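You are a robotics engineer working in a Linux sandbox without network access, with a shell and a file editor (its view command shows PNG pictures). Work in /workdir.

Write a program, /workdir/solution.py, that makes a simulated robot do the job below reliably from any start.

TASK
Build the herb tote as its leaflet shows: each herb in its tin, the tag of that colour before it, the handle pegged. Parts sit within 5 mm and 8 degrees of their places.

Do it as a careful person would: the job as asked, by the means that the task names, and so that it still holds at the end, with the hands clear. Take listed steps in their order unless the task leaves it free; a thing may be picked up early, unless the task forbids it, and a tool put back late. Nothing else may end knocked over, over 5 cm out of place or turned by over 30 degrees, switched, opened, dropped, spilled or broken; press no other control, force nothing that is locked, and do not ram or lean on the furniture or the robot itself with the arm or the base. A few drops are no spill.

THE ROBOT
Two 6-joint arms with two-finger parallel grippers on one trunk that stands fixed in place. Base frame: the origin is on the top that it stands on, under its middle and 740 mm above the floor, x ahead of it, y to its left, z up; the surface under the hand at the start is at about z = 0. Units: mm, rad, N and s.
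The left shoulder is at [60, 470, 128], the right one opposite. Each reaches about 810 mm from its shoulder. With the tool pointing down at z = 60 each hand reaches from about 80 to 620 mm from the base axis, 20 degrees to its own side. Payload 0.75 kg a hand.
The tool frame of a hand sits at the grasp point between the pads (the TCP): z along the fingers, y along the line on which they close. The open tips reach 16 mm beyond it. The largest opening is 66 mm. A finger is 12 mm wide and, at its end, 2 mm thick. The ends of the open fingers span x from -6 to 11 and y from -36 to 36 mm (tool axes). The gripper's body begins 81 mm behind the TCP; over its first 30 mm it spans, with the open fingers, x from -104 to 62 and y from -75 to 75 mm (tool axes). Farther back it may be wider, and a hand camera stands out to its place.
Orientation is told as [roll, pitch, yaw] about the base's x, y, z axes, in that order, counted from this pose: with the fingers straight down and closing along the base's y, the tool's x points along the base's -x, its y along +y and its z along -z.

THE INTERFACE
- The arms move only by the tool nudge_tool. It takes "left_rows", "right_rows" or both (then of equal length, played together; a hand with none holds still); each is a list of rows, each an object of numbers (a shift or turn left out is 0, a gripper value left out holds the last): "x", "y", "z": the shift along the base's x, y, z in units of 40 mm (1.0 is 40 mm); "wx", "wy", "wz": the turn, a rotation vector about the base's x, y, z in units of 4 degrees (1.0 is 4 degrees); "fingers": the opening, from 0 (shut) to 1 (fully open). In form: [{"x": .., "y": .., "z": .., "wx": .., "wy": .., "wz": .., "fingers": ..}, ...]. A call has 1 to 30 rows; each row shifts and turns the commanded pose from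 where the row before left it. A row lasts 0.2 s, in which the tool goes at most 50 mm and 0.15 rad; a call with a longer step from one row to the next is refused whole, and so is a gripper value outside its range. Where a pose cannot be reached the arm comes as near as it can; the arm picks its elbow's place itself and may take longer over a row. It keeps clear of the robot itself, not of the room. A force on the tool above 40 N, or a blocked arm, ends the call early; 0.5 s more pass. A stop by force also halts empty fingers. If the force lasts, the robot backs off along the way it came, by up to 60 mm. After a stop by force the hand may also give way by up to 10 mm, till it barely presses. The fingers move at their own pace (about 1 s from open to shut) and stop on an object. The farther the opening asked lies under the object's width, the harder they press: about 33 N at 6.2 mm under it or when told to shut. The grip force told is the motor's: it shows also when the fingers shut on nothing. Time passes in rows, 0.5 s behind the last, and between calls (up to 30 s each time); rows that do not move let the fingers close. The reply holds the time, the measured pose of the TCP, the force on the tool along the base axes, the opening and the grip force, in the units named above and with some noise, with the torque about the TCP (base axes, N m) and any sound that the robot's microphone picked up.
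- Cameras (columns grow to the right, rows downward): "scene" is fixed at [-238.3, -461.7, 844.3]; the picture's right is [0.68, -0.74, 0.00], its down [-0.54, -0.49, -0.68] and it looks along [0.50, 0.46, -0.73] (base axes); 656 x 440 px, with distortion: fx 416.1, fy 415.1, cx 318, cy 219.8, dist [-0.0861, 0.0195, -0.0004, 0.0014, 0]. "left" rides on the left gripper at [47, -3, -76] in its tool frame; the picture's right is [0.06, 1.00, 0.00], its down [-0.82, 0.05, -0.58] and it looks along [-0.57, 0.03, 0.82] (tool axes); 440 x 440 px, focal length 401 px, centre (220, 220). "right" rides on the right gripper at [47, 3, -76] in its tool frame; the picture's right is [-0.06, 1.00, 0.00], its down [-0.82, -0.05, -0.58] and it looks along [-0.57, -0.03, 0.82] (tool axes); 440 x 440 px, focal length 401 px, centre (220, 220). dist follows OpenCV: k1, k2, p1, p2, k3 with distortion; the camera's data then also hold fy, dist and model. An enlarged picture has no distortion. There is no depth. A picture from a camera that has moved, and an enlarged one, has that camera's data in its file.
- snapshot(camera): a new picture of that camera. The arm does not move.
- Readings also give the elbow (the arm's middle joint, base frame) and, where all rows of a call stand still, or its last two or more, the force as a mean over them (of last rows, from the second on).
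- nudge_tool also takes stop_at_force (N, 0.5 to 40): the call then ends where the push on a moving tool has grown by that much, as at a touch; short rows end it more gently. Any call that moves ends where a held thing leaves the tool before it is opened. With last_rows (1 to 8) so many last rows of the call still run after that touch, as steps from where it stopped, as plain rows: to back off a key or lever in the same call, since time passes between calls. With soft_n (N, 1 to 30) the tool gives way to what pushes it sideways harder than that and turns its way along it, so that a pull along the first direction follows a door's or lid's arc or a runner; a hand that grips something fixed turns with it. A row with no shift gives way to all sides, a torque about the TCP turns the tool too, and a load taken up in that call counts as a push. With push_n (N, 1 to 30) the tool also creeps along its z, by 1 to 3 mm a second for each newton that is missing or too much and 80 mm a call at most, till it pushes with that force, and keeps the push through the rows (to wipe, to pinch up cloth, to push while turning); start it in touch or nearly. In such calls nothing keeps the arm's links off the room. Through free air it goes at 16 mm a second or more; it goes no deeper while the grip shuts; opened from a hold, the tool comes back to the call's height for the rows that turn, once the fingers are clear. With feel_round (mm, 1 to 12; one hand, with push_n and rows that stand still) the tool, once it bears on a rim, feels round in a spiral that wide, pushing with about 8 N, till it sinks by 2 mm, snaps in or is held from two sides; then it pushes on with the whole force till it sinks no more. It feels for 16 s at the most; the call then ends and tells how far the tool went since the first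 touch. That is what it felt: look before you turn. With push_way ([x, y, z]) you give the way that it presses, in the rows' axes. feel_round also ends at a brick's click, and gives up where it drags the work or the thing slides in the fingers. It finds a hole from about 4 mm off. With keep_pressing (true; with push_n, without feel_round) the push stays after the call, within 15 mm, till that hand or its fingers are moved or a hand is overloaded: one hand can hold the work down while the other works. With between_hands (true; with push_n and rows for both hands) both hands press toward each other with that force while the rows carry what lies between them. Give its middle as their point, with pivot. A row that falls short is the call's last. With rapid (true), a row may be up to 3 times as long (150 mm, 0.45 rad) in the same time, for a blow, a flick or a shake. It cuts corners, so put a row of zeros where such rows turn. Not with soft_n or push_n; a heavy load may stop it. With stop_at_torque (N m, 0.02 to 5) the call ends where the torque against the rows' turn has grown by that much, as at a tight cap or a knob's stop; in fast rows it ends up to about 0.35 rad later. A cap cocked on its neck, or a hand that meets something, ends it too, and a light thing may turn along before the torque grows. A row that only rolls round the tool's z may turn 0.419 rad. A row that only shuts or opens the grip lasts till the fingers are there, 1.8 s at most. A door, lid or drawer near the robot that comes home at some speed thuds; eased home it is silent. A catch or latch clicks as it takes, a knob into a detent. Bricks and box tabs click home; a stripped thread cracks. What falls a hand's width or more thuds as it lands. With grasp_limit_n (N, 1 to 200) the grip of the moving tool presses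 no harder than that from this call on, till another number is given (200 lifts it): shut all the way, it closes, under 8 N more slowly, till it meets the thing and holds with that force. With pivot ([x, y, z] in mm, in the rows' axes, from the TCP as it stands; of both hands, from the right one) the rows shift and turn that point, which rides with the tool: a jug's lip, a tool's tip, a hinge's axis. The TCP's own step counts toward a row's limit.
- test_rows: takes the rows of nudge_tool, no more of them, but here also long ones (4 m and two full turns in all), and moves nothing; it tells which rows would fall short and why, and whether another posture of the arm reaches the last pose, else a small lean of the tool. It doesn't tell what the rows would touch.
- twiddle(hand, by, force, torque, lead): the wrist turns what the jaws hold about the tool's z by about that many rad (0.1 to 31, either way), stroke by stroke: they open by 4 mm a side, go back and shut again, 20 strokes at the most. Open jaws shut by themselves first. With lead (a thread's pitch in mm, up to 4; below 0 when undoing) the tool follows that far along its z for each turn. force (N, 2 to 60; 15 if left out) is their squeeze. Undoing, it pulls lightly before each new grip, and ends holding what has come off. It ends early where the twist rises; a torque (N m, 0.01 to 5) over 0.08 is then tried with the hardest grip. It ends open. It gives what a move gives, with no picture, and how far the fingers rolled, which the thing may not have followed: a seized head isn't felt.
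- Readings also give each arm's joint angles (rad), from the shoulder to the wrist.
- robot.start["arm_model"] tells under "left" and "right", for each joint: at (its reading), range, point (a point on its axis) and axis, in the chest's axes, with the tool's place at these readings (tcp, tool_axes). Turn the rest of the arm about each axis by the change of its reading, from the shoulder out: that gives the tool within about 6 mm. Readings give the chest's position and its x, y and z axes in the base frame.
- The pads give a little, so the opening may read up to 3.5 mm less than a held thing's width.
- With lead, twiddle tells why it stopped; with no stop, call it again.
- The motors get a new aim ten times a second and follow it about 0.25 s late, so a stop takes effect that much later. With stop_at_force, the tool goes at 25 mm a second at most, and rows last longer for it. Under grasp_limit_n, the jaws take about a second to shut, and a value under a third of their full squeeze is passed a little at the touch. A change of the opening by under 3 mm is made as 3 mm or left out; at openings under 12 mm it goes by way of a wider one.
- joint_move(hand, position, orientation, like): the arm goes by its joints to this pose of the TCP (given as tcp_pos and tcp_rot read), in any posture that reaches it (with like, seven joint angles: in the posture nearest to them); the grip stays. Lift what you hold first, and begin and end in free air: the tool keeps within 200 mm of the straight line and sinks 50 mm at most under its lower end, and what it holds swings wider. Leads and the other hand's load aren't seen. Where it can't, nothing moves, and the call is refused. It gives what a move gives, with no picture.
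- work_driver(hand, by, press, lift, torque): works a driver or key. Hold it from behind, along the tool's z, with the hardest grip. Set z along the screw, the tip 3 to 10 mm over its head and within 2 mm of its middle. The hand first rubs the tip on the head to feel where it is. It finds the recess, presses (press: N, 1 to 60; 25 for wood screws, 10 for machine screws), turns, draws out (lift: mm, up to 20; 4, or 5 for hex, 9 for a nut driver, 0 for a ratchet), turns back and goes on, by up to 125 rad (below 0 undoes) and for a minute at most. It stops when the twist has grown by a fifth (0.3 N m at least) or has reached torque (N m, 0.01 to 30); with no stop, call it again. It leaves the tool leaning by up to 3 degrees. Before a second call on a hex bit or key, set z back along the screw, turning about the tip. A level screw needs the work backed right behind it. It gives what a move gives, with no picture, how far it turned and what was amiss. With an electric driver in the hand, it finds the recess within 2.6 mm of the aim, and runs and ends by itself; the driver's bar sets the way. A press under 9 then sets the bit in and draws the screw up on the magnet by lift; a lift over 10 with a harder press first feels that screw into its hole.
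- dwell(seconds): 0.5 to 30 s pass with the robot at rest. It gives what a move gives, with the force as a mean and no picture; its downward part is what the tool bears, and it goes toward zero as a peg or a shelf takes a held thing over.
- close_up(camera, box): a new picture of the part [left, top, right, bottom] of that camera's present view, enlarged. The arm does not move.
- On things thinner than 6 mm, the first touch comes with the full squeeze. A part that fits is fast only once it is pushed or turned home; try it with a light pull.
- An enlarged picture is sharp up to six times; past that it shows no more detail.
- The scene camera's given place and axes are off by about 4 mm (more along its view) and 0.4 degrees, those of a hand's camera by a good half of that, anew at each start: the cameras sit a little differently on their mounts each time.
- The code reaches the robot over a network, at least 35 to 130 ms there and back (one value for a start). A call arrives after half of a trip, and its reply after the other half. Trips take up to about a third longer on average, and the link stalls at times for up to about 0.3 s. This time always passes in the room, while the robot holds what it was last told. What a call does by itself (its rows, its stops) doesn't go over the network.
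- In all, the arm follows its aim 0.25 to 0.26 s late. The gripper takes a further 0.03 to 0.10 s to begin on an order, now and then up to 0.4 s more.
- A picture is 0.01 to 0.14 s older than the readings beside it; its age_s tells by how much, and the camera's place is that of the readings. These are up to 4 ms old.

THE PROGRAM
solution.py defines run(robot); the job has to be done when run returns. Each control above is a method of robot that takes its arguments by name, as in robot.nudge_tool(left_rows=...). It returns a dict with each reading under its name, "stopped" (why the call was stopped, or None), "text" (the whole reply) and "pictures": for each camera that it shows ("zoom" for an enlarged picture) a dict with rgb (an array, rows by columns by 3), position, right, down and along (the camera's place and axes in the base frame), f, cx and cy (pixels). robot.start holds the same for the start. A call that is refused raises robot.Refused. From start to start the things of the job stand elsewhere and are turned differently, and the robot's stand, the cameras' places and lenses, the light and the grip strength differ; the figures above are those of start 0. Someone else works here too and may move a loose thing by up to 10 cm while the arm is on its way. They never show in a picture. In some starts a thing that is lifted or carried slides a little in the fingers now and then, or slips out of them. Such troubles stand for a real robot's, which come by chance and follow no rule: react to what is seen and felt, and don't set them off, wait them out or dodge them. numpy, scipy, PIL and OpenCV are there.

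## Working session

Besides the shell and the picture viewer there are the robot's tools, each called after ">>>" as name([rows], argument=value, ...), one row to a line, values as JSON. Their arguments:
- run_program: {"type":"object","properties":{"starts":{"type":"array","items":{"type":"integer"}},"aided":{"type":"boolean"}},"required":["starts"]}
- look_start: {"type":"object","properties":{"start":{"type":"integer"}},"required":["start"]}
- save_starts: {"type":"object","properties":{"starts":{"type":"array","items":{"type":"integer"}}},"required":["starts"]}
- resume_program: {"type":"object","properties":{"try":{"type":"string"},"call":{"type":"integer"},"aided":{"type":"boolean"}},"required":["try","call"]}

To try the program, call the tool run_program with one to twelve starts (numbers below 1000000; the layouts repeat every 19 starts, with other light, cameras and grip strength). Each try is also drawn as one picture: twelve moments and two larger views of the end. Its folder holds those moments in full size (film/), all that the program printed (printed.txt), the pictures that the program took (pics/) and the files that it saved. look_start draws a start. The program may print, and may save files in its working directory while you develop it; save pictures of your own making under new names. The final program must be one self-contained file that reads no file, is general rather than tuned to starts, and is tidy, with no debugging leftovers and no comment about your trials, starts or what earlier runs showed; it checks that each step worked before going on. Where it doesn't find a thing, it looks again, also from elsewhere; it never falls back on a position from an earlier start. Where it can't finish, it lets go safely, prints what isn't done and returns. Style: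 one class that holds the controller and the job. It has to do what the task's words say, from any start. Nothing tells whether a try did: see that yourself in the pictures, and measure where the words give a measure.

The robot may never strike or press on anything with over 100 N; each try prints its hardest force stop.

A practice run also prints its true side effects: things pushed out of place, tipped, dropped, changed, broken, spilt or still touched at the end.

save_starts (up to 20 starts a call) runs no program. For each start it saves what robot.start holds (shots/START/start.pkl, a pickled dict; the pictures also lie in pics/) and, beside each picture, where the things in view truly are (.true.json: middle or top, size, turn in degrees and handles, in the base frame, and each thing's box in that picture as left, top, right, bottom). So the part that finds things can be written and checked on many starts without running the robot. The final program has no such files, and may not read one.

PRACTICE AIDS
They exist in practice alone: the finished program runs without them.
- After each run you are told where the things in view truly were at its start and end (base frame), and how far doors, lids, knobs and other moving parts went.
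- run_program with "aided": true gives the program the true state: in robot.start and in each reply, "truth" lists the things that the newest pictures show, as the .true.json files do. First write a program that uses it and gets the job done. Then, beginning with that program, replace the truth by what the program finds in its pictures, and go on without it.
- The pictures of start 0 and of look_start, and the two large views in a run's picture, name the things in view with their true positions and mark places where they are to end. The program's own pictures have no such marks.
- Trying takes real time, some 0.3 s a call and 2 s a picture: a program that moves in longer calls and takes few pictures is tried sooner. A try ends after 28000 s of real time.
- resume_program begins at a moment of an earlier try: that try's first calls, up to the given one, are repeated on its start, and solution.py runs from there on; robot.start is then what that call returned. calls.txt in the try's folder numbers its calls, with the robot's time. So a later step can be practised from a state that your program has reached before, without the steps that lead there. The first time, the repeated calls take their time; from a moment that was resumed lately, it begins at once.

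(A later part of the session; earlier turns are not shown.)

```bash
cd /workdir; wc -l src/*
```

```text
   107 src/00_head.py
   120 src/10_solids.py
   110 src/15_parts.py
    18 src/17_colours.py
    65 src/18_grasps.py
    63 src/19_places.py
   180 src/20_arm.py
    97 src/25_world.py
    69 src/30_camera.py
   139 src/35_survey.py
   146 src/40_fit.py
   207 src/45_find.py
   144 src/50_plan.py
   145 src/55_track.py
   155 src/60_handle.py
    43 src/70_job.py
  1808 total
```

```bash
cd /workdir; cat src/00_head.py src/10_solids.py src/15_parts.py
```

```text
"""Builds the herb tote with two arms, from camera pictures and joint readings.

Lengths are in mm and angles in rad. Poses are 4 x 4 matrices in the base frame.
"""
import functools
import itertools
from types import SimpleNamespace as Record

import cv2
import numpy as np
from scipy.sparse.csgraph import dijkstra
from scipy.spatial import ConvexHull
from scipy.spatial.transform import Rotation

HANDS = ("left", "right")
OTHER = {"left": "right", "right": "left"}
SIDE = {"left": 1.0, "right": -1.0}
X, Y, Z = np.eye(3)

SHOULDER = {hand: np.array([60.0, 470.0 * SIDE[hand], 128.0]) for hand in HANDS}
UPPER_ARM, FOREARM, HAND_LENGTH = np.array([59.55, 0.0, 300.0]), 300.0, 199.8
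JOINT_LOW = np.array([-2.6, -1.6, 0.42, -2.98, 0.16, -2.98])
JOINT_HIGH = np.array([2.6, 1.18, 2.85, 2.98, 2.15, 2.98])
FULL_OPENING, TIP = 66.0, 17.0
SWING = np.array([400, 400, 320, 110, 200, 50])  # about how many mm a radian of each joint moves the hand

# A soft joint rests SAG * load behind its aim, give or take PLAY + PLAY_GAIN * |load|.
SAG = np.array([0.0, -2.6, -2.4, -11.0, -7.0, 0.0]) * 1e-3
PLAY = np.array([2.3, 3.8, 4.5, 2.8, 3.0, 2.8]) * 1e-3
PLAY_GAIN = np.array([0.0, 1.4, 0.4, 0.0, 0.0, 0.0]) * 1e-3

REST = {hand: np.array([0.3 * SIDE[hand], -0.5, 1.6, 0.0, 1.7, 0.0]) for hand in HANDS}
# Where the left camera goes to survey its half of the table (x, y, z), and the spot that it faces (x, y).
SURVEY = np.array([(200, 560, 430, 480, 380), (230, 420, 430, 330, 650), (180, 330, 430, 430, 80),
                   (380, 100, 420, 380, 420), (330, 60, 430, 400, 20), (130, 60, 420, 140, 0),
                   (130, 220, 430, 130, 200), (300, 260, 450, 300, 260), (470, 300, 440, 600, 280),
                   (480, 470, 430, 620, 500), (420, 420, 450, 180, 340), (330, 480, 450, 330, 480),
                   (400, 660, 430, 470, 680), (170, 640, 430, 180, 640), (290, 230, 400, 70, 300)], float)
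AIM_DOUBT = 0.002  # how far a camera's aim may still be off after calibration
LEAFLET_ZONE, LEAFLET_FACING = np.array([590.0, 70.0, 130.0]), np.array([-0.866, 0.0, 0.5])


def require(condition, trouble):
    if not condition:
        raise RuntimeError(trouble)


def unit(v):
    return v / np.maximum(np.linalg.norm(v, axis=-1, keepdims=True), 1e-12)


def joined(records):
    return Record(**{key: np.concatenate([vars(record)[key] for record in records]) for key in vars(records[0])})


def chosen_rows(record, rows):
    return Record(**{key: value[rows] for key, value in vars(record).items()})


def skew(v):
    x, y, z = np.moveaxis(np.asarray(v, float), -1, 0)
    zero = np.zeros_like(x)
    return np.stack([zero, -z, y, z, zero, -x, -y, x, zero], -1).reshape(x.shape + (3, 3))


def spin(vector):
    """The rotation matrices of rotation vectors."""
    angle = np.maximum(np.linalg.norm(vector, axis=-1), 1e-12)[..., None, None]
    cross = skew(vector) / angle
    return np.eye(3) + np.sin(angle) * cross + (1 - np.cos(angle)) * cross @ cross


def about(axis, angle):
    return spin(np.multiply.outer(angle, axis))


def spin_of(rotation):
    return Rotation.from_matrix(rotation).as_rotvec()


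def pose(position=(0, 0, 0), rotation=np.eye(3)):
    position = np.asarray(position, float)
    result = np.zeros(np.broadcast_shapes(position.shape[:-1], rotation.shape[:-2]) + (4, 4))
    result[..., :3, :3], result[..., :3, 3], result[..., 3, 3] = rotation, position, 1
    return result


def inverse(frame):
    back = np.swapaxes(frame[..., :3, :3], -1, -2)
    return pose(-(back @ frame[..., :3, 3:])[..., 0], back)


def apply(frame, points):
    return points @ np.swapaxes(frame[..., :3, :3], -1, -2) + (
        frame[:3, 3] if frame.ndim == 2 else frame[..., None, :3, 3])


def moved(frame, step):
    """A pose shifted by step[:3] and turned about its own origin by step[3:], in base axes."""
    return pose(frame[..., :3, 3] + step[..., :3], spin(step[..., 3:]) @ frame[..., :3, :3])


def step_between(start, end):
    turn = spin_of(end[..., :3, :3] @ np.swapaxes(start[..., :3, :3], -1, -2))
    return np.concatenate([end[..., :3, 3] - start[..., :3, 3], turn], -1)


# -------------------------------------------------------------------- solids

def box(x, y, z):
    return np.array(list(itertools.product(x, y, z)), float)


def ring(radius, z, sides=12):
    angle = np.arange(sides) * 2 * np.pi / sides
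    return np.stack([radius * np.cos(angle), radius * np.sin(angle), np.full(sides, float(z))], 1)


def drum(radius, low, high, top=None):
    return np.vstack([ring(radius, low), ring(radius if top is None else top, high)])


def convex(points):
    """A convex solid: its corners, its planes (padded to one count) and the ends of its edges."""
    hull = ConvexHull(points)
    _, first, face = np.unique(hull.equations.round(2) + 0.0, axis=0, return_index=True, return_inverse=True)
    ridges = [np.delete(hull.simplices[a], k) for a, beside in enumerate(hull.neighbors)
              for k, b in enumerate(beside) if a < b and face[a] != face[b]]
    return Record(corners=points[hull.vertices], planes=np.resize(hull.equations[first], (max(14, len(first)), 4)),
                  ridges=points[np.array(ridges)])


def dots_on(solids, spacing):
    """Points along the edges of solids."""
    dots = [np.linspace(a, b, int(np.linalg.norm(b - a) / spacing) + 2)
            for solid in solids for a, b in solid.ridges]
    return np.unique(np.vstack(dots).round(2), axis=0)


def balls_in(corners, cell):
    """Balls (x, y, z, radius) that fill a box."""
    low, size = corners.min(0), np.ptp(corners, axis=0)
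    count = np.ceil(size / cell).astype(int)
    centres = low + (box(*map(range, count)) + 0.5) * size / count
    return np.c_[centres, np.full(len(centres), 0.43 * np.linalg.norm(size / count))]


def gather(placed):
    """Arrays for quick tests, from (owner, pose, solid) entries."""
    planes, low, high = [], [], []
    for _, frame, solid in placed:
        normals, corners = solid.planes[:, :3] @ frame[:3, :3].T, apply(frame, solid.corners)
        planes.append(np.c_[normals, solid.planes[:, 3] - normals @ frame[:3, 3]])
        low.append(corners.min(0))
        high.append(corners.max(0))
    return Record(owners=[entry[0] for entry in placed], planes=np.array(planes, np.float32).reshape(-1, 14, 4),
                  low=np.reshape(low, (-1, 3)), high=np.reshape(high, (-1, 3)))


def gaps(world, points, radii, enough=25.0):
    """For each set of balls, its least distance from the solids of a world, up to `enough`."""
    result = np.full(points.shape[:-1], enough, np.float32)
    flat, least = np.ascontiguousarray(points.reshape(-1, 3).T, np.float32), result.reshape(-1)
    radii = np.broadcast_to(radii, result.shape).reshape(-1).astype(np.float32)
    low, high = flat - (radii + enough), flat + (radii + enough)
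    for k in np.flatnonzero(((world.low < high.max(1)) & (world.high > low.min(1))).all(1)):
        near = np.flatnonzero(low[2] < world.high[k, 2])
        for axis in (1, 0):
            near = near[(low[axis, near] < world.high[k, axis]) & (high[axis, near] > world.low[k, axis])]
        if len(near):
            sides = np.maximum(world.planes[k, :, :3] @ flat[:, near] + world.planes[k, :, 3:], -99)
            outside = np.maximum(world.low[k, :, None] - flat[:, near], flat[:, near] - world.high[k, :, None])
            bounds = np.linalg.norm(np.maximum(outside, 0), axis=0)
            distance = np.maximum(sides.max(0), np.where(bounds > 0, bounds, -99))
            least[near] = np.minimum(least[near], distance - radii[near])
    return result.min(-1)


def hidden(world, eye, points, slack=0.0):
    """Which points the solids, shrunk by `slack`, hide from the eye."""
    result = np.zeros(len(points), bool)
    rays = (eye - points).astype(np.float32)
    middle, radius = (world.low + world.high) / 2, np.linalg.norm(world.high - world.low, axis=1) / 2
    along = np.clip((middle - eye) @ unit(-rays).T, 0, np.linalg.norm(rays, axis=1))
    miss = ((middle - eye) ** 2).sum(1)[:, None] - 2 * along * ((middle - eye) @ unit(-rays).T) + along ** 2
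    for k, close in enumerate(miss < radius[:, None] ** 2):
        near = np.flatnonzero(close & ~result)
        if len(near):
            normals = world.planes[k, :, :3]
            depth, rate = normals @ points[near].T + world.planes[k, :, 3:] + slack, normals @ rays[near].T
            cross = -depth / np.where(np.abs(rate) < 1e-6, 1e-6, rate)
            enter = np.where(rate <= -1e-6, cross, 0).max(0)
            leave = np.where(rate > -1e-6, cross, 1).min(0)
            result[near] = np.maximum(enter, 0) < np.minimum(leave, 1)
    return result


# -------------------------------------------------------------------- the robot's shape

def finger_piece(*sections):
    """A stretch of the finger on the +y side of the shut gripper, from (z, x range, y range) cuts."""
    return convex(np.vstack([box(x, y, (z,)) for z, x, y in sections]))


FINGER_CUTS = ((TIP, (-1, 8), (0, 1.8)), (0, (-9, 13), (1.5, 9.5)), (-30, (-22, 20), (4, 24.5)),
               (-45, (-27, 28), (5.5, 28)), (-68, (-21, 21), (7.5, 28)))
FINGER = [finger_piece(a, b) for a, b in zip(FINGER_CUTS, FINGER_CUTS[1:])]
FINGER_DOTS = dots_on(FINGER, 7.0)
# Boxes of the arm: index of the link frame, corners, size of the balls that stand for the box.
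ARM_BOXES = ((1, box((-22, 22), (-50, 50), (-25, 75)), 60), (1, box((-17, 17), (-22, 22), (75, 270)), 50),
             (1, box((-22, 85), (-50, 50), (265, 328)), 60), (2, box((-24, 24), (-52, 52), (-25, 80)), 55),
             (2, box((-20, 20), (-24, 24), (80, 215)), 48), (3, box((-26, 26), (-36, 36), (-90, 22)), 40),
             (4, box((-30, 30), (-33, 33), (0, 75)), 40), (5, box((-40, 16), (-22, 22), (-132, -96)), 30),
             (5, box((-22, 22), (-75, 75), (-96, -68)), 22), (5, box((22, 63), (-12, 12), (-98, -72)), 21),
             (5, box((-112, -62), (-22, 22), (-135, -90)), 26), (5, box((-62, -40), (-16, 16), (-132, -112)), 32))
ARM_SOLIDS = [(link, convex(corners)) for link, corners, _ in ARM_BOXES]
ARM_BALLS = [(link, balls_in(corners, cell)) for link, corners, cell in ARM_BOXES]
HAND_BALLS = np.vstack([balls for link, balls in ARM_BALLS if link == 5])
FOOT = [convex(drum(106, 0, 22)), convex(drum(68, 22, 82)), convex(drum(60, 82, 150)),
        convex(box((-205, -60), (-48, 48), (0, 72)))]
TRUNK = [convex(drum(47, 0, 50)), convex(drum(40, 50, 115)),
         convex(np.vstack([ring(27, 90), ring(28, 580) - 160 * X])), convex(box((-190, -60), (-60, 60), (580, 760)))]
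TABLE = convex(box((-400, 900), (-1200, 1200), (-200, 0)))
UNSEEN = [convex(box((x, 900), (-1200, 1200), (0, z))) for x, z in ((-100, 175), (370, 285), (690, 1200))]
OUTSKIRTS = [convex(box((200, 900), y, (0, 290))) for y in ((-1200, -640), (780, 1200))]
CLUTTER_HEIGHT = 75.0


# -------------------------------------------------------------------- the parts

def depth_in(solids, points):
    """How deep points lie in a set of solids; negative outside."""
    return -np.min([(points @ solid.planes[:, :3].T + solid.planes[:, 3]).max(-1) for solid in solids], axis=0)


def creases(solids, spacing):
    """Points and directions along those edges that remain when solids are joined."""
    rows, turn = [], (np.arange(24) + 0.5) * np.pi / 12
    for a, b in np.concatenate([solid.ridges for solid in solids]):
        along, count = unit(b - a), max(1, round(np.linalg.norm(b - a) / spacing))
        across = unit(np.cross(along, np.eye(3)[np.abs(along).argmin()]))
        points = a + np.outer((np.arange(count) + 0.5) / count, b - a)
        inside = (depth_in(solids, points[:, None] + 0.5 * about(along, turn) @ across) > 0).mean(1)
        rows += [np.r_[point, along] for point in points[(np.abs(inside - 0.5) > 0.1) & (inside < 0.95)]]
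    rows = np.array(rows)
    return rows[np.unique(rows[:, :3].round(), axis=0, return_index=True)[1]]


def circle(radius, z, x=0.0, count=24):
    points = ring(radius, 0, count)
    return np.hstack([points + (x, 0, z), np.cross(Z, points) / radius])


def shape(colours, rests, pieces, circles=(), outline=(), spacing=6.0, block=False):
    """A part's model: convex solids, sharp edges, and the (z, radius) outline of a round one.

    Each of its rests is a rotation vector, a height above the table, and the level at which it shows best.
    """
    solids, corners = [convex(piece) for piece in pieces], np.vstack(pieces)
    middle, size = (corners.min(0) + corners.max(0)) / 2, np.ptp(corners, axis=0)
    edged = [convex(corners)] if block else solids
    core = middle + size * np.random.default_rng(0).uniform(-0.5, 0.5, (1500, 3))
    return Record(colours=colours.split(), rests=rests, solids=solids, corners=corners, middle=middle, size=size,
                  dots=dots_on(edged, 9.0), core=core[depth_in(solids, core) > 0][:150],
                  outline=np.reshape(outline, (-1, 2)), bulk=gather([(None, np.eye(4), solid) for solid in solids]),
                  edges=np.vstack(([] if len(outline) else [creases(edged, spacing)]) + list(circles)))


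def both(piece, axis):
    return [piece, piece * (1 - 2 * axis)]


def slab(half, *corners):
    """A prism, 2 * half thick along x, from its (y, z) corners."""
    return np.array([(x, y, z) for x in (-half, half) for y, z in corners], float)


def web(x):
    """The holder's wood between two holes."""
    wedge = np.vstack([box((x - half, x + half), (y,), (0, 16)) for half, y in ((3.75, 9), (22, 28))])
    return [np.clip(piece, -131.5, 131.5) for piece in both(wedge, Y) + [box((x - 3.75, x + 3.75), (-9, 9), (0, 16))]]


def plug(colours, top, radius):
    """A herb: its root ball, and its leaves as an upright ellipsoid."""
    cuts = [(76 + (top - 76) * height, radius * width) for height, width in ((0, 0.8), (0.4, 1), (0.6, 1), (0.85, 0.75), (1, 0.3))]
    leaves = [drum(lower, low, high, upper) for (low, lower), (high, upper) in zip(cuts, cuts[1:])]
    return shape("soil " + colours, [(UPRIGHT, 0, 70)] + lying(Y, 22), [drum(19, 0, 76, 22)] + leaves,
                 [circle(19, 0)], np.linspace((5, 19.2), (70, 21.8), 14))


def lying(axis, level):
    return [(side * np.pi / 2 * axis, 0, level) for side in (1, -1)]


def kind_of(name):
    return name.rstrip(" 12")


UPRIGHT, TAG_THICKNESS = 0 * Z, 3.0
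SLOT_X, SLAT_Y, TIN_X, PEG_X = 151.5, 43.0, (-96.0, -32.0, 32.0, 96.0), 167.5
DECK, NOTCH_Z, HOLE_Z = 14.0, 53.5, 193.25
COLOURS, HERBS = ("blue", "pink", "yellow", "white"), ("basil", "sage", "chives", "parsley")
SHAPES = {
    "floor": shape("pine", [(UPRIGHT, 0, 30)],
                   [box((-158, 158), (-42, 42), (0, DECK))] + both(box((-170, 170), (42, 50), (0, 36)), Y)
                   + both(box((158, 170), (-42, 42), (0, 36)), X) + both(box((133, 145), (-42, 42), (DECK, 36)), X)),
    "holder": shape("brown", [(UPRIGHT, 0, 14)], both(box((-131.5, 131.5), (28, 41), (0, 16)), Y)
                    + [piece for x in range(-128, 129, 64) for piece in web(x)],
                    [circle(28.25, 16, x) for x in TIN_X], block=True),
    "board": shape("green", [(UPRIGHT, 5, 60)] + lying(Y, 10),
                   [box((-6, 6), (-41, 41), (0, 24)), box((-6, 6), (-56, 56), (24, NOTCH_Z)),
                             box((-6, 6), (-38.5, 38.5), (NOTCH_Z, 74)),
                             slab(6, (-34, 74), (34, 74), (21.2, 185), (-21.2, 185)),
                             slab(6, (-21, 201.5), (21, 201.5), (21, 212), (13, 220), (-13, 220), (-21, 212))]
                   + both(box((-6, 6), (47.5, 56), (NOTCH_Z, 74)), Y) + both(box((-6, 6), (10, 21), (185, 201.5)), Y)),
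    "slat": shape("pine", [(UPRIGHT, 5, 34)] + lying(X, 7),
                  [box((-172, 172), (-4, 4), (12, 34)), box((-145, 145), (-4, 4), (0, 12))]
                  + both(box((159, 172), (-4, 4), (0, 12)), X)),
    "handle": shape("brown", [(UPRIGHT, 19, 31), (UPRIGHT, 0, 12), (np.pi / 2 * X, 0, 16)],
                    [box((-184, 184), (-9, 9), (-7, 7))],
                    [circle(4.4, z, x, 10) for x in (-PEG_X, PEG_X) for z in (-7, 7)]),
    "peg": shape("red", [(UPRIGHT, 0, 30), (np.pi * X, 0, 14)] + lying(1.1 * Y, 7),
                 [drum(3.4, 0, 18), drum(7, 18, 40)], [circle(4.9, 40, count=12), circle(6.9, 18.5, count=12)],
                 [(z, 3.4) for z in range(4, 17, 2)] + [(z, 7) for z in range(20, 37, 2)]),
    "stand": shape("brown pine", [(UPRIGHT, 0, 24)], [box((-100, 100), (-52, 52), (0, 26))]),
    "rail": shape("brown", [(UPRIGHT, 0, 6)], [box((-125, 125), (-20, 20), (0, 7)), box((-125, 125), (-4, 4), (7, 33))]),
    "rack": shape("brown", [(UPRIGHT, 0, 6)], [box((-100, 100), (-56, 56), (0, 5))] + both(box((85, 100), (-56, 56), (5, 19)), X)),
    "basil": plug("basil", 126, 23.5), "sage": plug("sage", 132, 23),
    "chives": plug("chives blossom", 148, 21.5), "parsley": plug("parsley", 124, 24.5)}
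for colour in COLOURS:
    shades = "yellow lemon" if colour == "yellow" else colour
    SHAPES[colour + " tin"] = shape(shades, [(UPRIGHT, 0, 14), (np.pi / 2 * Y, 0, 30)], [drum(26.5, 0, 80)], [circle(26, 0), circle(26.3, 77.3), circle(25.3, 80)],
                                    [(z, 26) for z in range(6, 76, 5)])
    SHAPES[colour + " tag"] = shape(shades, [(-2.3 * X, 0, 18)],
                                    [box((-22, 22), (-TAG_THICKNESS, 0), (-19, 19)), box((-12, 12), (0, 13), (1.8, 4.8)),
                                     box((-12, 12), (10.5, 13), (-11, 1.8))], spacing=3.0)
```

```bash
cd /workdir; cat src/17_colours.py src/18_grasps.py src/19_places.py src/20_arm.py
```

```text
# -------------------------------------------------------------------- the colours

# Logarithms of brightness against the table, of red over green and of blue over green; then their spreads:
# of the brightness, of the colour's strength, of its hue.
PALETTE = {"table": (-0.05, 0.055, -0.06, 0.23, 0.045, 0.028), "black": (-1.0, -0.02, 0.03, 0.5, 0.07, 0.07),
           "white": (0.65, 0.015, -0.03, 0.25, 0.04, 0.03), "pine": (0.25, 0.21, -0.32, 0.4, 0.08, 0.028),
           "brown": (-0.05, 0.31, -0.34, 0.4, 0.09, 0.028), "green": (0.25, -0.16, -0.2, 0.4, 0.06, 0.04),
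           "red": (-0.2, 0.98, -0.08, 0.35, 0.22, 0.07), "blue": (0.2, -0.31, 0.3, 0.45, 0.11, 0.06),
           "pink": (0.3, 0.43, 0.19, 0.45, 0.13, 0.05), "yellow": (0.2, 0.13, -0.92, 0.45, 0.22, 0.06),
           "soil": (-1.0, 0.16, -0.15, 0.28, 0.07, 0.05), "basil": (-0.65, -0.57, -1.2, 0.4, 0.22, 0.08),
           "sage": (-0.85, 0.18, 0.37, 0.4, 0.11, 0.06), "chives": (-0.55, -0.42, -0.62, 0.4, 0.17, 0.06),
           "blossom": (0.15, 0.3, 0.28, 0.4, 0.1, 0.04), "parsley": (-1.25, -0.62, -0.74, 0.35, 0.22, 0.1),
           "lemon": (0.75, -0.01, -0.5, 0.22, 0.14, 0.04)}
PAPER = 230.0
CELL, LIGHT_CELL = 2.5, 20.0
TABLE_LOW, TABLE_HIGH = np.array([-40.0, -620.0]), np.array([720.0, 760.0])


# -------------------------------------------------------------------- the ways to hold a part

def pinch(points, axis, width, bite, cost=0.0, round_one=False):
    """Tool poses, in a part's frame, that close along an axis on these points, the tips `bite` beyond them."""
    side = np.cross(axis, Z if axis[2] == 0 else X)
    turns = about(axis, np.radians(np.arange(0, 360, 15 if round_one else 10))) @ np.c_[side, axis, np.cross(side, axis)]
    turns = about(Z, np.radians(np.arange(0, 360, 15)))[:, None] @ turns if round_one else [turns, turns * [-1, -1, 1]]
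    tools = np.vstack([pose(point, np.reshape(turns, (-1, 3, 3))) @ pose((-2.5, 0, bite - TIP)) for point in points])
    return Record(tool=tools, width=np.full(len(tools), float(width)), cost=np.full(len(tools), cost))


def hand_balls(opening, load=None):
    """The gripper, and the dots of what it carries, as balls in the tool's frame."""
    fingers = FINGER_DOTS + opening / 2 * Y
    dots = np.vstack([fingers, fingers * [1, -1, 1]] + ([] if load is None else [load]))
    return np.vstack([np.c_[dots, np.zeros(len(dots))], HAND_BALLS + [0, 0, 0, 2]])


def hand_solids(tool, opening):
    fingers = [tool @ pose(side * min(opening, FULL_OPENING) / 2 * Y, np.diag([1, side, 1])) for side in (1, -1)]
    return ([(None, tool, solid) for link, solid in ARM_SOLIDS if link == 5]
            + [(None, finger, solid) for finger in fingers for solid in FINGER])


def hand_gaps(world, tools, openings, enough=12.0):
    """The least distance of the gripper from a world, for each tool pose with its opening."""
    result = np.zeros(len(tools))
    for opening in np.unique(openings):
        balls, chosen = hand_balls(min(opening, FULL_OPENING)), openings == opening
        result[chosen] = gaps(world, apply(tools[chosen], balls[:, :3]), balls[:, 3], enough)
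    return result


@functools.cache
def grasps_of(kind):
    """All grasps of a part that the gripper can take without touching it elsewhere."""
    grasps = joined(PINCHES[kind.split()[-1]])
    for back, wider, least in ((0, 1, -1), (0, 10, 1.5), (3, 10, 1.5), (8, 10, 1.5), (20, 10, 1.5), (STANDOFF, 66, 4)):
        gap = hand_gaps(SHAPES[kind].bulk, grasps.tool @ pose(-back * Z), grasps.width + wider, 5)
        grasps = chosen_rows(grasps, gap > least)
    return grasps


STANDOFF, RETREAT, LIFT, HOVER = 55.0, 45.0, 40.0, 14.0
PLAYS, RELEASE = (16.0, 8.0), 6.0  # how much wider than a part the fingers open to take it, and to let it go
HANDOVER = 4.0  # its cost, against that of awkward postures and narrow gaps
PINCHES = {
    "holder": [pinch([8 * Z], X, 8.8, 5), pinch([(x, 0, 8) for x in (-64, 64)], X, 8.8, 5, 3)],
    "board": [pinch([211 * Z], X, 12, 7, 0.5), pinch([165 * Z], X, 12, 12), pinch([120 * Z], X, 12, 8, 0.5),
              pinch([202 * Z], Y, 42, 9, 1)],
    "tin": [pinch([68 * Z, 50 * Z], Y, 52, 9, round_one=True), pinch([25 * Z], Y, 52, 9, 1, True)],
    "slat": [pinch([(x, 0, 30)], Y, 8, bite, abs(x) / 20 + 1.5 * (bite < 6))
             for x in (-64, -8, 0, 8, 64) for bite in (4, 7)],
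    "handle": [pinch([(x, 0, 0)], axis, width, 6, abs(x) / 30) for x in (-70, -35, 0, 35, 70)
               for axis, width in ((Y, 18), (Z, 14))],
    "peg": [pinch([33 * Z], Y, 14, 6, round_one=True), pinch([24 * Z], Y, 14, 6, 1, True),
            pinch([9 * Z], Y, 6.7, 5, 2, True)],
    "tag": [pinch([(0, -1.5, z) for z in (-12, 0, 12)], X, 44, 6), pinch([(0, -1.5, 13.5), (0, -1.5, -14)], Y, 3, 4.5, 1),
            pinch([(x, -1.5, z) for x in (-17, 17) for z in (-8, 11)], Y, 3, 4, 2),
            pinch([(x, -1.5, 0) for x in (-13, 0, 13)], Z, 38, 6, 0.5), pinch([(0, 11, -2)], X, 24, 5, 1)]}
PINCHES.update(dict.fromkeys(HERBS, [pinch([67 * Z], Y, 43.5, 7, round_one=True), pinch([56 * Z], Y, 43, 8, 0.5, True),
                                     pinch([28 * Z], Y, 41, 8, 1, True)]))
GRIP = {"tin": 20, **dict.fromkeys(HERBS, 13)}  # the squeeze in N for what is soft


# -------------------------------------------------------------------- the leaflet

def stage(spots, mouths, end, hover, back=Z, start=np.eye(4)):
    """A straight push, against the direction `back`, of a part whose spots have to fit into openings.

    Distances count from the pose `start`: the part waits at `hover`, meets an opening at each mouth and stops at `end`.
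    """
    return Record(spots=np.array(spots, float), mouths=mouths, end=end, hover=hover, back=back, start=start)


def way_in(stages, cost=0.0):
    moves = [each.start @ pose(distance * each.back) for each in stages
             for distance in (each.hover, each.mouths[0], (each.mouths[0] + each.end) / 2, each.end)]
    return Record(stages=stages, moves=np.array([pose(35 * Z) @ moves[0]] + moves), cost=cost)


def lowering(spots, mouths, drops):
    """The ways of a part that goes straight down and may be let go at any of these heights."""
    return [way_in([stage(spots, mouths, drop, mouths[0] + HOVER)], 0.15 * (drop - drops[0])) for drop in drops]


def threading(end):
    """The handle goes slanted over one board into the other's hole, is levelled, and is drawn back into the first."""
    hole = pose((end * SLOT_X, 0, 1.25))
    slanted = hole @ pose(rotation=about(Y, end * SLANT)) @ pose(-end * SLOT_X * X)
    return way_in([stage([end * 182 * X], (38.5,), -45, 50, -end * X, slanted),
                   stage([-end * 182 * X], (38.5,), 0, 45, end * X, pose(1.25 * Z))])


def fitting(base, at, play, turns, ways, feature=(0, 0, 0)):
    """Where a part belongs: at a spot of its base, or midway between the same feature of two bases.

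    It has so much play there, and looks the same after any of the turns.
    """
    return Record(base=base, at=np.array(at, float), play=play, turns=pose(rotation=turns), ways=ways,
                  feature=np.array(feature, float))


SLANT = 0.125
ONE_WAY, TWO_WAYS, ANY_WAY = (about(Z, np.arange(count) * 2 * np.pi / count) for count in (1, 2, 24))
BOARDS = ("board 1", "board 2")
PLACES = {"holder": fitting(("floor",), DECK * Z, 1, TWO_WAYS, lowering([-120 * X, 120 * X], (22,), (0, 3)))}
for name, x in zip(BOARDS, (-SLOT_X, SLOT_X)):
    PLACES[name] = fitting(("floor",), (x, 0, DECK), 0.5, TWO_WAYS, lowering([-25 * Y, 25 * Y], (22,), (0,)))
for colour, x in zip(COLOURS, TIN_X):
    PLACES[colour + " tin"] = fitting(("holder",), x * X, 1.5, ANY_WAY, lowering([0 * Z], (16,), (0, 6)))
for herb, colour in zip(HERBS, COLOURS):
    PLACES[herb] = fitting((colour + " tin",), 2 * Z, 1.5, ANY_WAY, lowering([0 * Z], (78,), (22, 28, 36, 46)))
for name, y in (("slat 1", SLAT_Y), ("slat 2", -SLAT_Y)):
    PLACES[name] = fitting(BOARDS, -12 * Z, 0.5, TWO_WAYS,
                           lowering([(x, 0, 8) for x in (-SLOT_X, SLOT_X)], (32.5, 20.5), (0, 7, 14)), (0, y, NOTCH_Z))
for colour, x in zip(COLOURS, TIN_X):
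    PLACES[colour + " tag"] = fitting(("slat 2",), (x, -5.25, 32.2), 1.2, ONE_WAY, lowering([(0, 5, -10)], (21, 13), (0, 5)))
PLACES["handle"] = fitting(BOARDS, -1.25 * Z, 0.8, np.vstack([TWO_WAYS, TWO_WAYS @ about(X, np.pi)]),
                           [threading(-1), threading(1)], HOLE_Z * Z)
for name, x in (("peg 1", -PEG_X), ("peg 2", PEG_X)):
    PLACES[name] = fitting(("handle",), (x, 0, -11), 0.6, ANY_WAY, lowering([0 * Z], (18,), (0, 5, 10)))
SEARCH_ORDER = ["board 1", "board 2", "slat 1", "slat 2", "holder", "handle", "stand", "rack", "rail"] + [
    name for name in PLACES if name.endswith(("tin", "tag")) or name in HERBS or name.startswith("peg")]


class ToteBuilder:
    """The controller and the job."""

    def __init__(self, robot):
        self.robot = robot
        self.random = np.random.default_rng(0)
        self.offset = {hand: np.zeros(6) for hand in HANDS}
        self.shift = {hand: np.zeros(3) for hand in HANDS}
        self.shoulder = dict(SHOULDER)
        self.told, self.read, self.width, self.aim = {}, {}, {}, {}
        self.take_readings(robot.start)
        self.way = {hand: np.zeros(6) for hand in HANDS}
        for hand in HANDS:
            self.aim[hand] = self.read[hand] + self.lead(hand, self.read[hand], np.zeros(6))
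        self.parts, self.held, self.room, self.built = {}, {}, [], []
        self.given_mount = {"scene": np.eye(4)}
        for hand in HANDS:
            self.given_mount[hand] = inverse(self.tool(hand)) @ self.given_pose(robot.start["pictures"][hand])
        self.mount = dict(self.given_mount)
        self.lens = {camera: robot.start["pictures"][camera] for camera in self.mount}

    # ---------------------------------------------------------------- kinematics

    def links(self, hand, q):
        """The frames of turret, upper arm, forearm, wrist fork, wrist and tool."""
        shifts = (self.shoulder[hand], 0 * Z, UPPER_ARM, FOREARM * Z, 0 * Z, HAND_LENGTH * Z)
        frames = []
        for index, (shift, axis) in enumerate(zip(shifts, (Z, Y, Y, Z, Y, Z))):
            joint = pose(shift, about(axis, q[..., index]))
            frames.append(frames[-1] @ joint if frames else joint)
        return frames

    def tool(self, hand, q=None):
        return self.links(hand, self.joints(hand) if q is None else q)[-1]

    def motors(self, hand, told):
        return self.solve(hand, pose(self.shift[hand] + self.shoulder[hand] - SHOULDER[hand]) @ told)

    def joints(self, hand):
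        return self.read[hand] + self.offset[hand]

    def solve(self, hand, tool):
        """The joint angles for tool poses; a pose beyond reach gives a stretched arm."""
        wrist = tool[..., :3, 3] - HAND_LENGTH * tool[..., :3, 2] - self.shoulder[hand]
        upper, crook = np.linalg.norm(UPPER_ARM), np.arctan2(UPPER_ARM[0], UPPER_ARM[2])
        cosine = ((wrist ** 2).sum(-1) - upper ** 2 - FOREARM ** 2) / (2 * upper * FOREARM)
        bend = np.arccos(np.clip(cosine, -1, 1))
        turret = np.arctan2(wrist[..., 1], wrist[..., 0])
        lean = np.arctan2(np.hypot(wrist[..., 0], wrist[..., 1]), wrist[..., 2])
        lean = lean - np.arctan2(FOREARM * np.sin(bend), upper + FOREARM * np.cos(bend))
        rest = about(Y, -lean - bend) @ about(Z, -turret) @ tool[..., :3, :3]
        return np.stack([turret, lean - crook, bend + crook,
                         np.arctan2(rest[..., 1, 2], rest[..., 0, 2]),
                         np.arccos(np.clip(rest[..., 2, 2], -1, 1)),
                         np.arctan2(rest[..., 2, 1], -rest[..., 2, 0])], -1)

    def leeway(self, hand, q):
        """How far the joints are from their nearest limit; negative beyond it."""
        read = q - self.offset[hand]
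        return np.minimum(read - JOINT_LOW, JOINT_HIGH - read).min(-1)

    def jacobian(self, hand, q, point):
        frames = self.links(hand, q)
        axes = np.array([frame[:3, k] for frame, k in zip(frames, (2, 1, 1, 2, 1, 2))])
        origins = np.array([frame[:3, 3] for frame in frames])
        return np.hstack([np.cross(axes, point - origins), axes]).T

    def lead(self, hand, q, way):
        """By how much the aim has to lead the joints while they move that way."""
        frames = self.links(hand, q)
        elbow, wrist, tool = frames[2][..., :3, 3], frames[3][..., :3, 3], frames[5]
        masses = ((0.8, 0.3 * SHOULDER[hand] + 0.7 * elbow, 1), (0.32, 0.67 * elbow + 0.33 * wrist, 2),
                  (0.41, 0.2 * elbow + 0.8 * wrist, 3),
                  (0.9, wrist + 85 * tool[..., :3, 2] - 12 * tool[..., :3, 0], 5))
        load = np.zeros(q.shape)
        for joint, (frame, k) in enumerate(zip(frames, (2, 1, 1, 2, 1, 2))):
            moment = sum(mass * (at - frame[..., :3, 3]) for mass, at, last in masses if last >= joint)
            load[..., joint] = 9.81e-3 * (moment[..., 0] * frame[..., 1, k] - moment[..., 1] * frame[..., 0, k])
        return SAG * load + way * (PLAY + PLAY_GAIN * np.abs(load))

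    # ---------------------------------------------------------------- motion

    def call(self, name, **arguments):
        reply = getattr(self.robot, name)(**arguments)
        if "left_tcp_pos" in reply:
            self.take_readings(reply)
        return reply

    def take_readings(self, reply):
        for hand in HANDS:
            turn = Rotation.from_euler("xyz", reply[hand + "_tcp_rot"]).as_matrix() @ np.diag([-1, 1, -1])
            self.told[hand] = pose(reply[hand + "_tcp_pos"], turn)
            self.read[hand] = self.motors(hand, self.told[hand])
            self.width[hand] = reply[hand + "_gripper_width"]

    def send(self, hand, aims):
        """Plays a list of joint aims as rows. Tells whether all of them ran."""
        start = self.aim[hand]
        chain = [start]
        for aim in aims:
            step = step_between(*self.tool(hand, np.array([chain[-1], aim])))
            count = int(max(np.linalg.norm(step[:3]) / 46, np.linalg.norm(step[3:]) / 0.14)) + 1
            chain += list(np.linspace(chain[-1], aim, count + 1)[1:])
        tools = self.tool(hand, np.array(chain))
        steps = step_between(tools[:-1], tools[1:]) / np.repeat([40, np.radians(4)], 3)
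        rows = [dict(zip(("x", "y", "z", "wx", "wy", "wz"), step.tolist())) for step in steps]
        for first in range(0, len(rows), 30):
            reply = self.call("nudge_tool", **{hand + "_rows": rows[first:first + 30]})
            if reply["stopped"] or "reach" in reply["text"]:
                self.aim[hand] = self.read[hand].copy()
                return False
        self.aim[hand] = chain[-1]
        return True

    def follow(self, hand, path, pace=36.0, learn=0.6):
        """Moves along joint waypoints, at most `pace` mm a row, making up for sag and friction."""
        points = np.vstack([self.joints(hand), path])
        steps = np.diff(points, axis=0)
        lengths = np.abs(steps) @ SWING
        lengths = np.maximum(lengths, 260 * np.abs(steps).max(1))
        marks = np.r_[0, np.cumsum(lengths + 1e-9)]
        count = int(np.ceil(marks[-1] / pace * 1.2))
        share = np.arange(1, count + 1) / count
        along = marks[-1] * (share - 0.06 * np.sin(2 * np.pi * share))
        wanted = np.stack([np.interp(along, marks, points[:, j]) for j in range(6)], 1) - self.offset[hand]
        leads = [self.lead(hand, wanted, way) for way in (-1, 1)]
        at, aim, way, driven, aims = self.read[hand], self.aim[hand], self.way[hand], np.zeros(6, bool), []
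        for q, down, up in zip(wanted, *leads):
            moving = np.abs(q - at) > 1.5e-4
            way, at = np.where(moving, np.sign(q - at), way), np.where(moving, q, at)
            aim, driven = np.where(moving, q + np.where(way > 0, up, down), aim), driven | moving
            aims.append(aim)
        if not self.send(hand, aims + aims[-1:]):
            return False
        self.way[hand] = way
        now = self.read[hand]
        self.aim[hand] = aim + learn * driven * (now + self.lead(hand, now, way) - aim)
        return True

    def settle(self, hand, goal, points, within=0.6, tries=6, loose=0 * Z):
        """Brings points of the tool to where they are at a goal pose, moving only joints worth their friction."""
        point, squash = apply(goal, points.mean(0)), np.eye(3) - 0.85 * np.outer(loose, loose)
        levers = np.vstack([squash @ np.c_[np.eye(3), -skew(arm)] for arm in apply(goal, points) - point])
        weight = np.linalg.cholesky(levers.T @ levers / len(points) + np.diag(np.repeat([0, 200], 3))).T
        for attempt in range(tries + 1):
            q = self.joints(hand)
            error = weight @ step_between(self.tool(hand) @ pose(points.mean(0)), goal @ pose(points.mean(0)))
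            if np.linalg.norm(error) < within or attempt == tries or (attempt > 1 and np.linalg.norm(error) > 5):
                break
            jacobian = weight @ self.jacobian(hand, q, point)
            reach = np.linalg.norm(jacobian, axis=0)
            best, change = error @ error, None
            for chosen in map(np.array, itertools.product((False, True), repeat=6)):
                used = jacobian * chosen
                step = np.linalg.solve(used.T @ used + np.eye(6), used.T @ error)
                doubt = chosen * reach * np.where(step * self.way[hand] > 0, 1.0e-3, 1.4e-3)
                cost = np.sum((used @ step - error) ** 2) + doubt @ doubt
                if cost < best - 1e-9:
                    best, change = cost, step
            if change is None or not self.follow(hand, [q + change]):
                break
        return np.linalg.norm(error)

    def line(self, hand, start, end, spacing=8.0):
        """Joint waypoints along the straight way between two tool poses."""
        step = step_between(start, end)
        count = int(max(np.linalg.norm(step[:3]), 150 * np.linalg.norm(step[3:])) / spacing) + 1
        return self.solve(hand, moved(start, np.arange(1, count + 1)[:, None] / count * step))

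    def glide(self, hand, goal, pace=14.0, learn=0.6):
        return self.follow(hand, self.line(hand, self.tool(hand), goal), pace, learn)

    def set_fingers(self, hand, opening, **options):
        rows = [{"fingers": float(np.clip(opening / FULL_OPENING, 0, 1))}, {}, {}]
        self.call("nudge_tool", **{hand + "_rows": rows}, **options)

    def relax(self, hand):
        """Takes the strain out of the joints, so that the arm neither presses nor springs away."""
        self.send(hand, [self.read[hand] + self.lead(hand, self.read[hand], np.zeros(6))] * 2)
```

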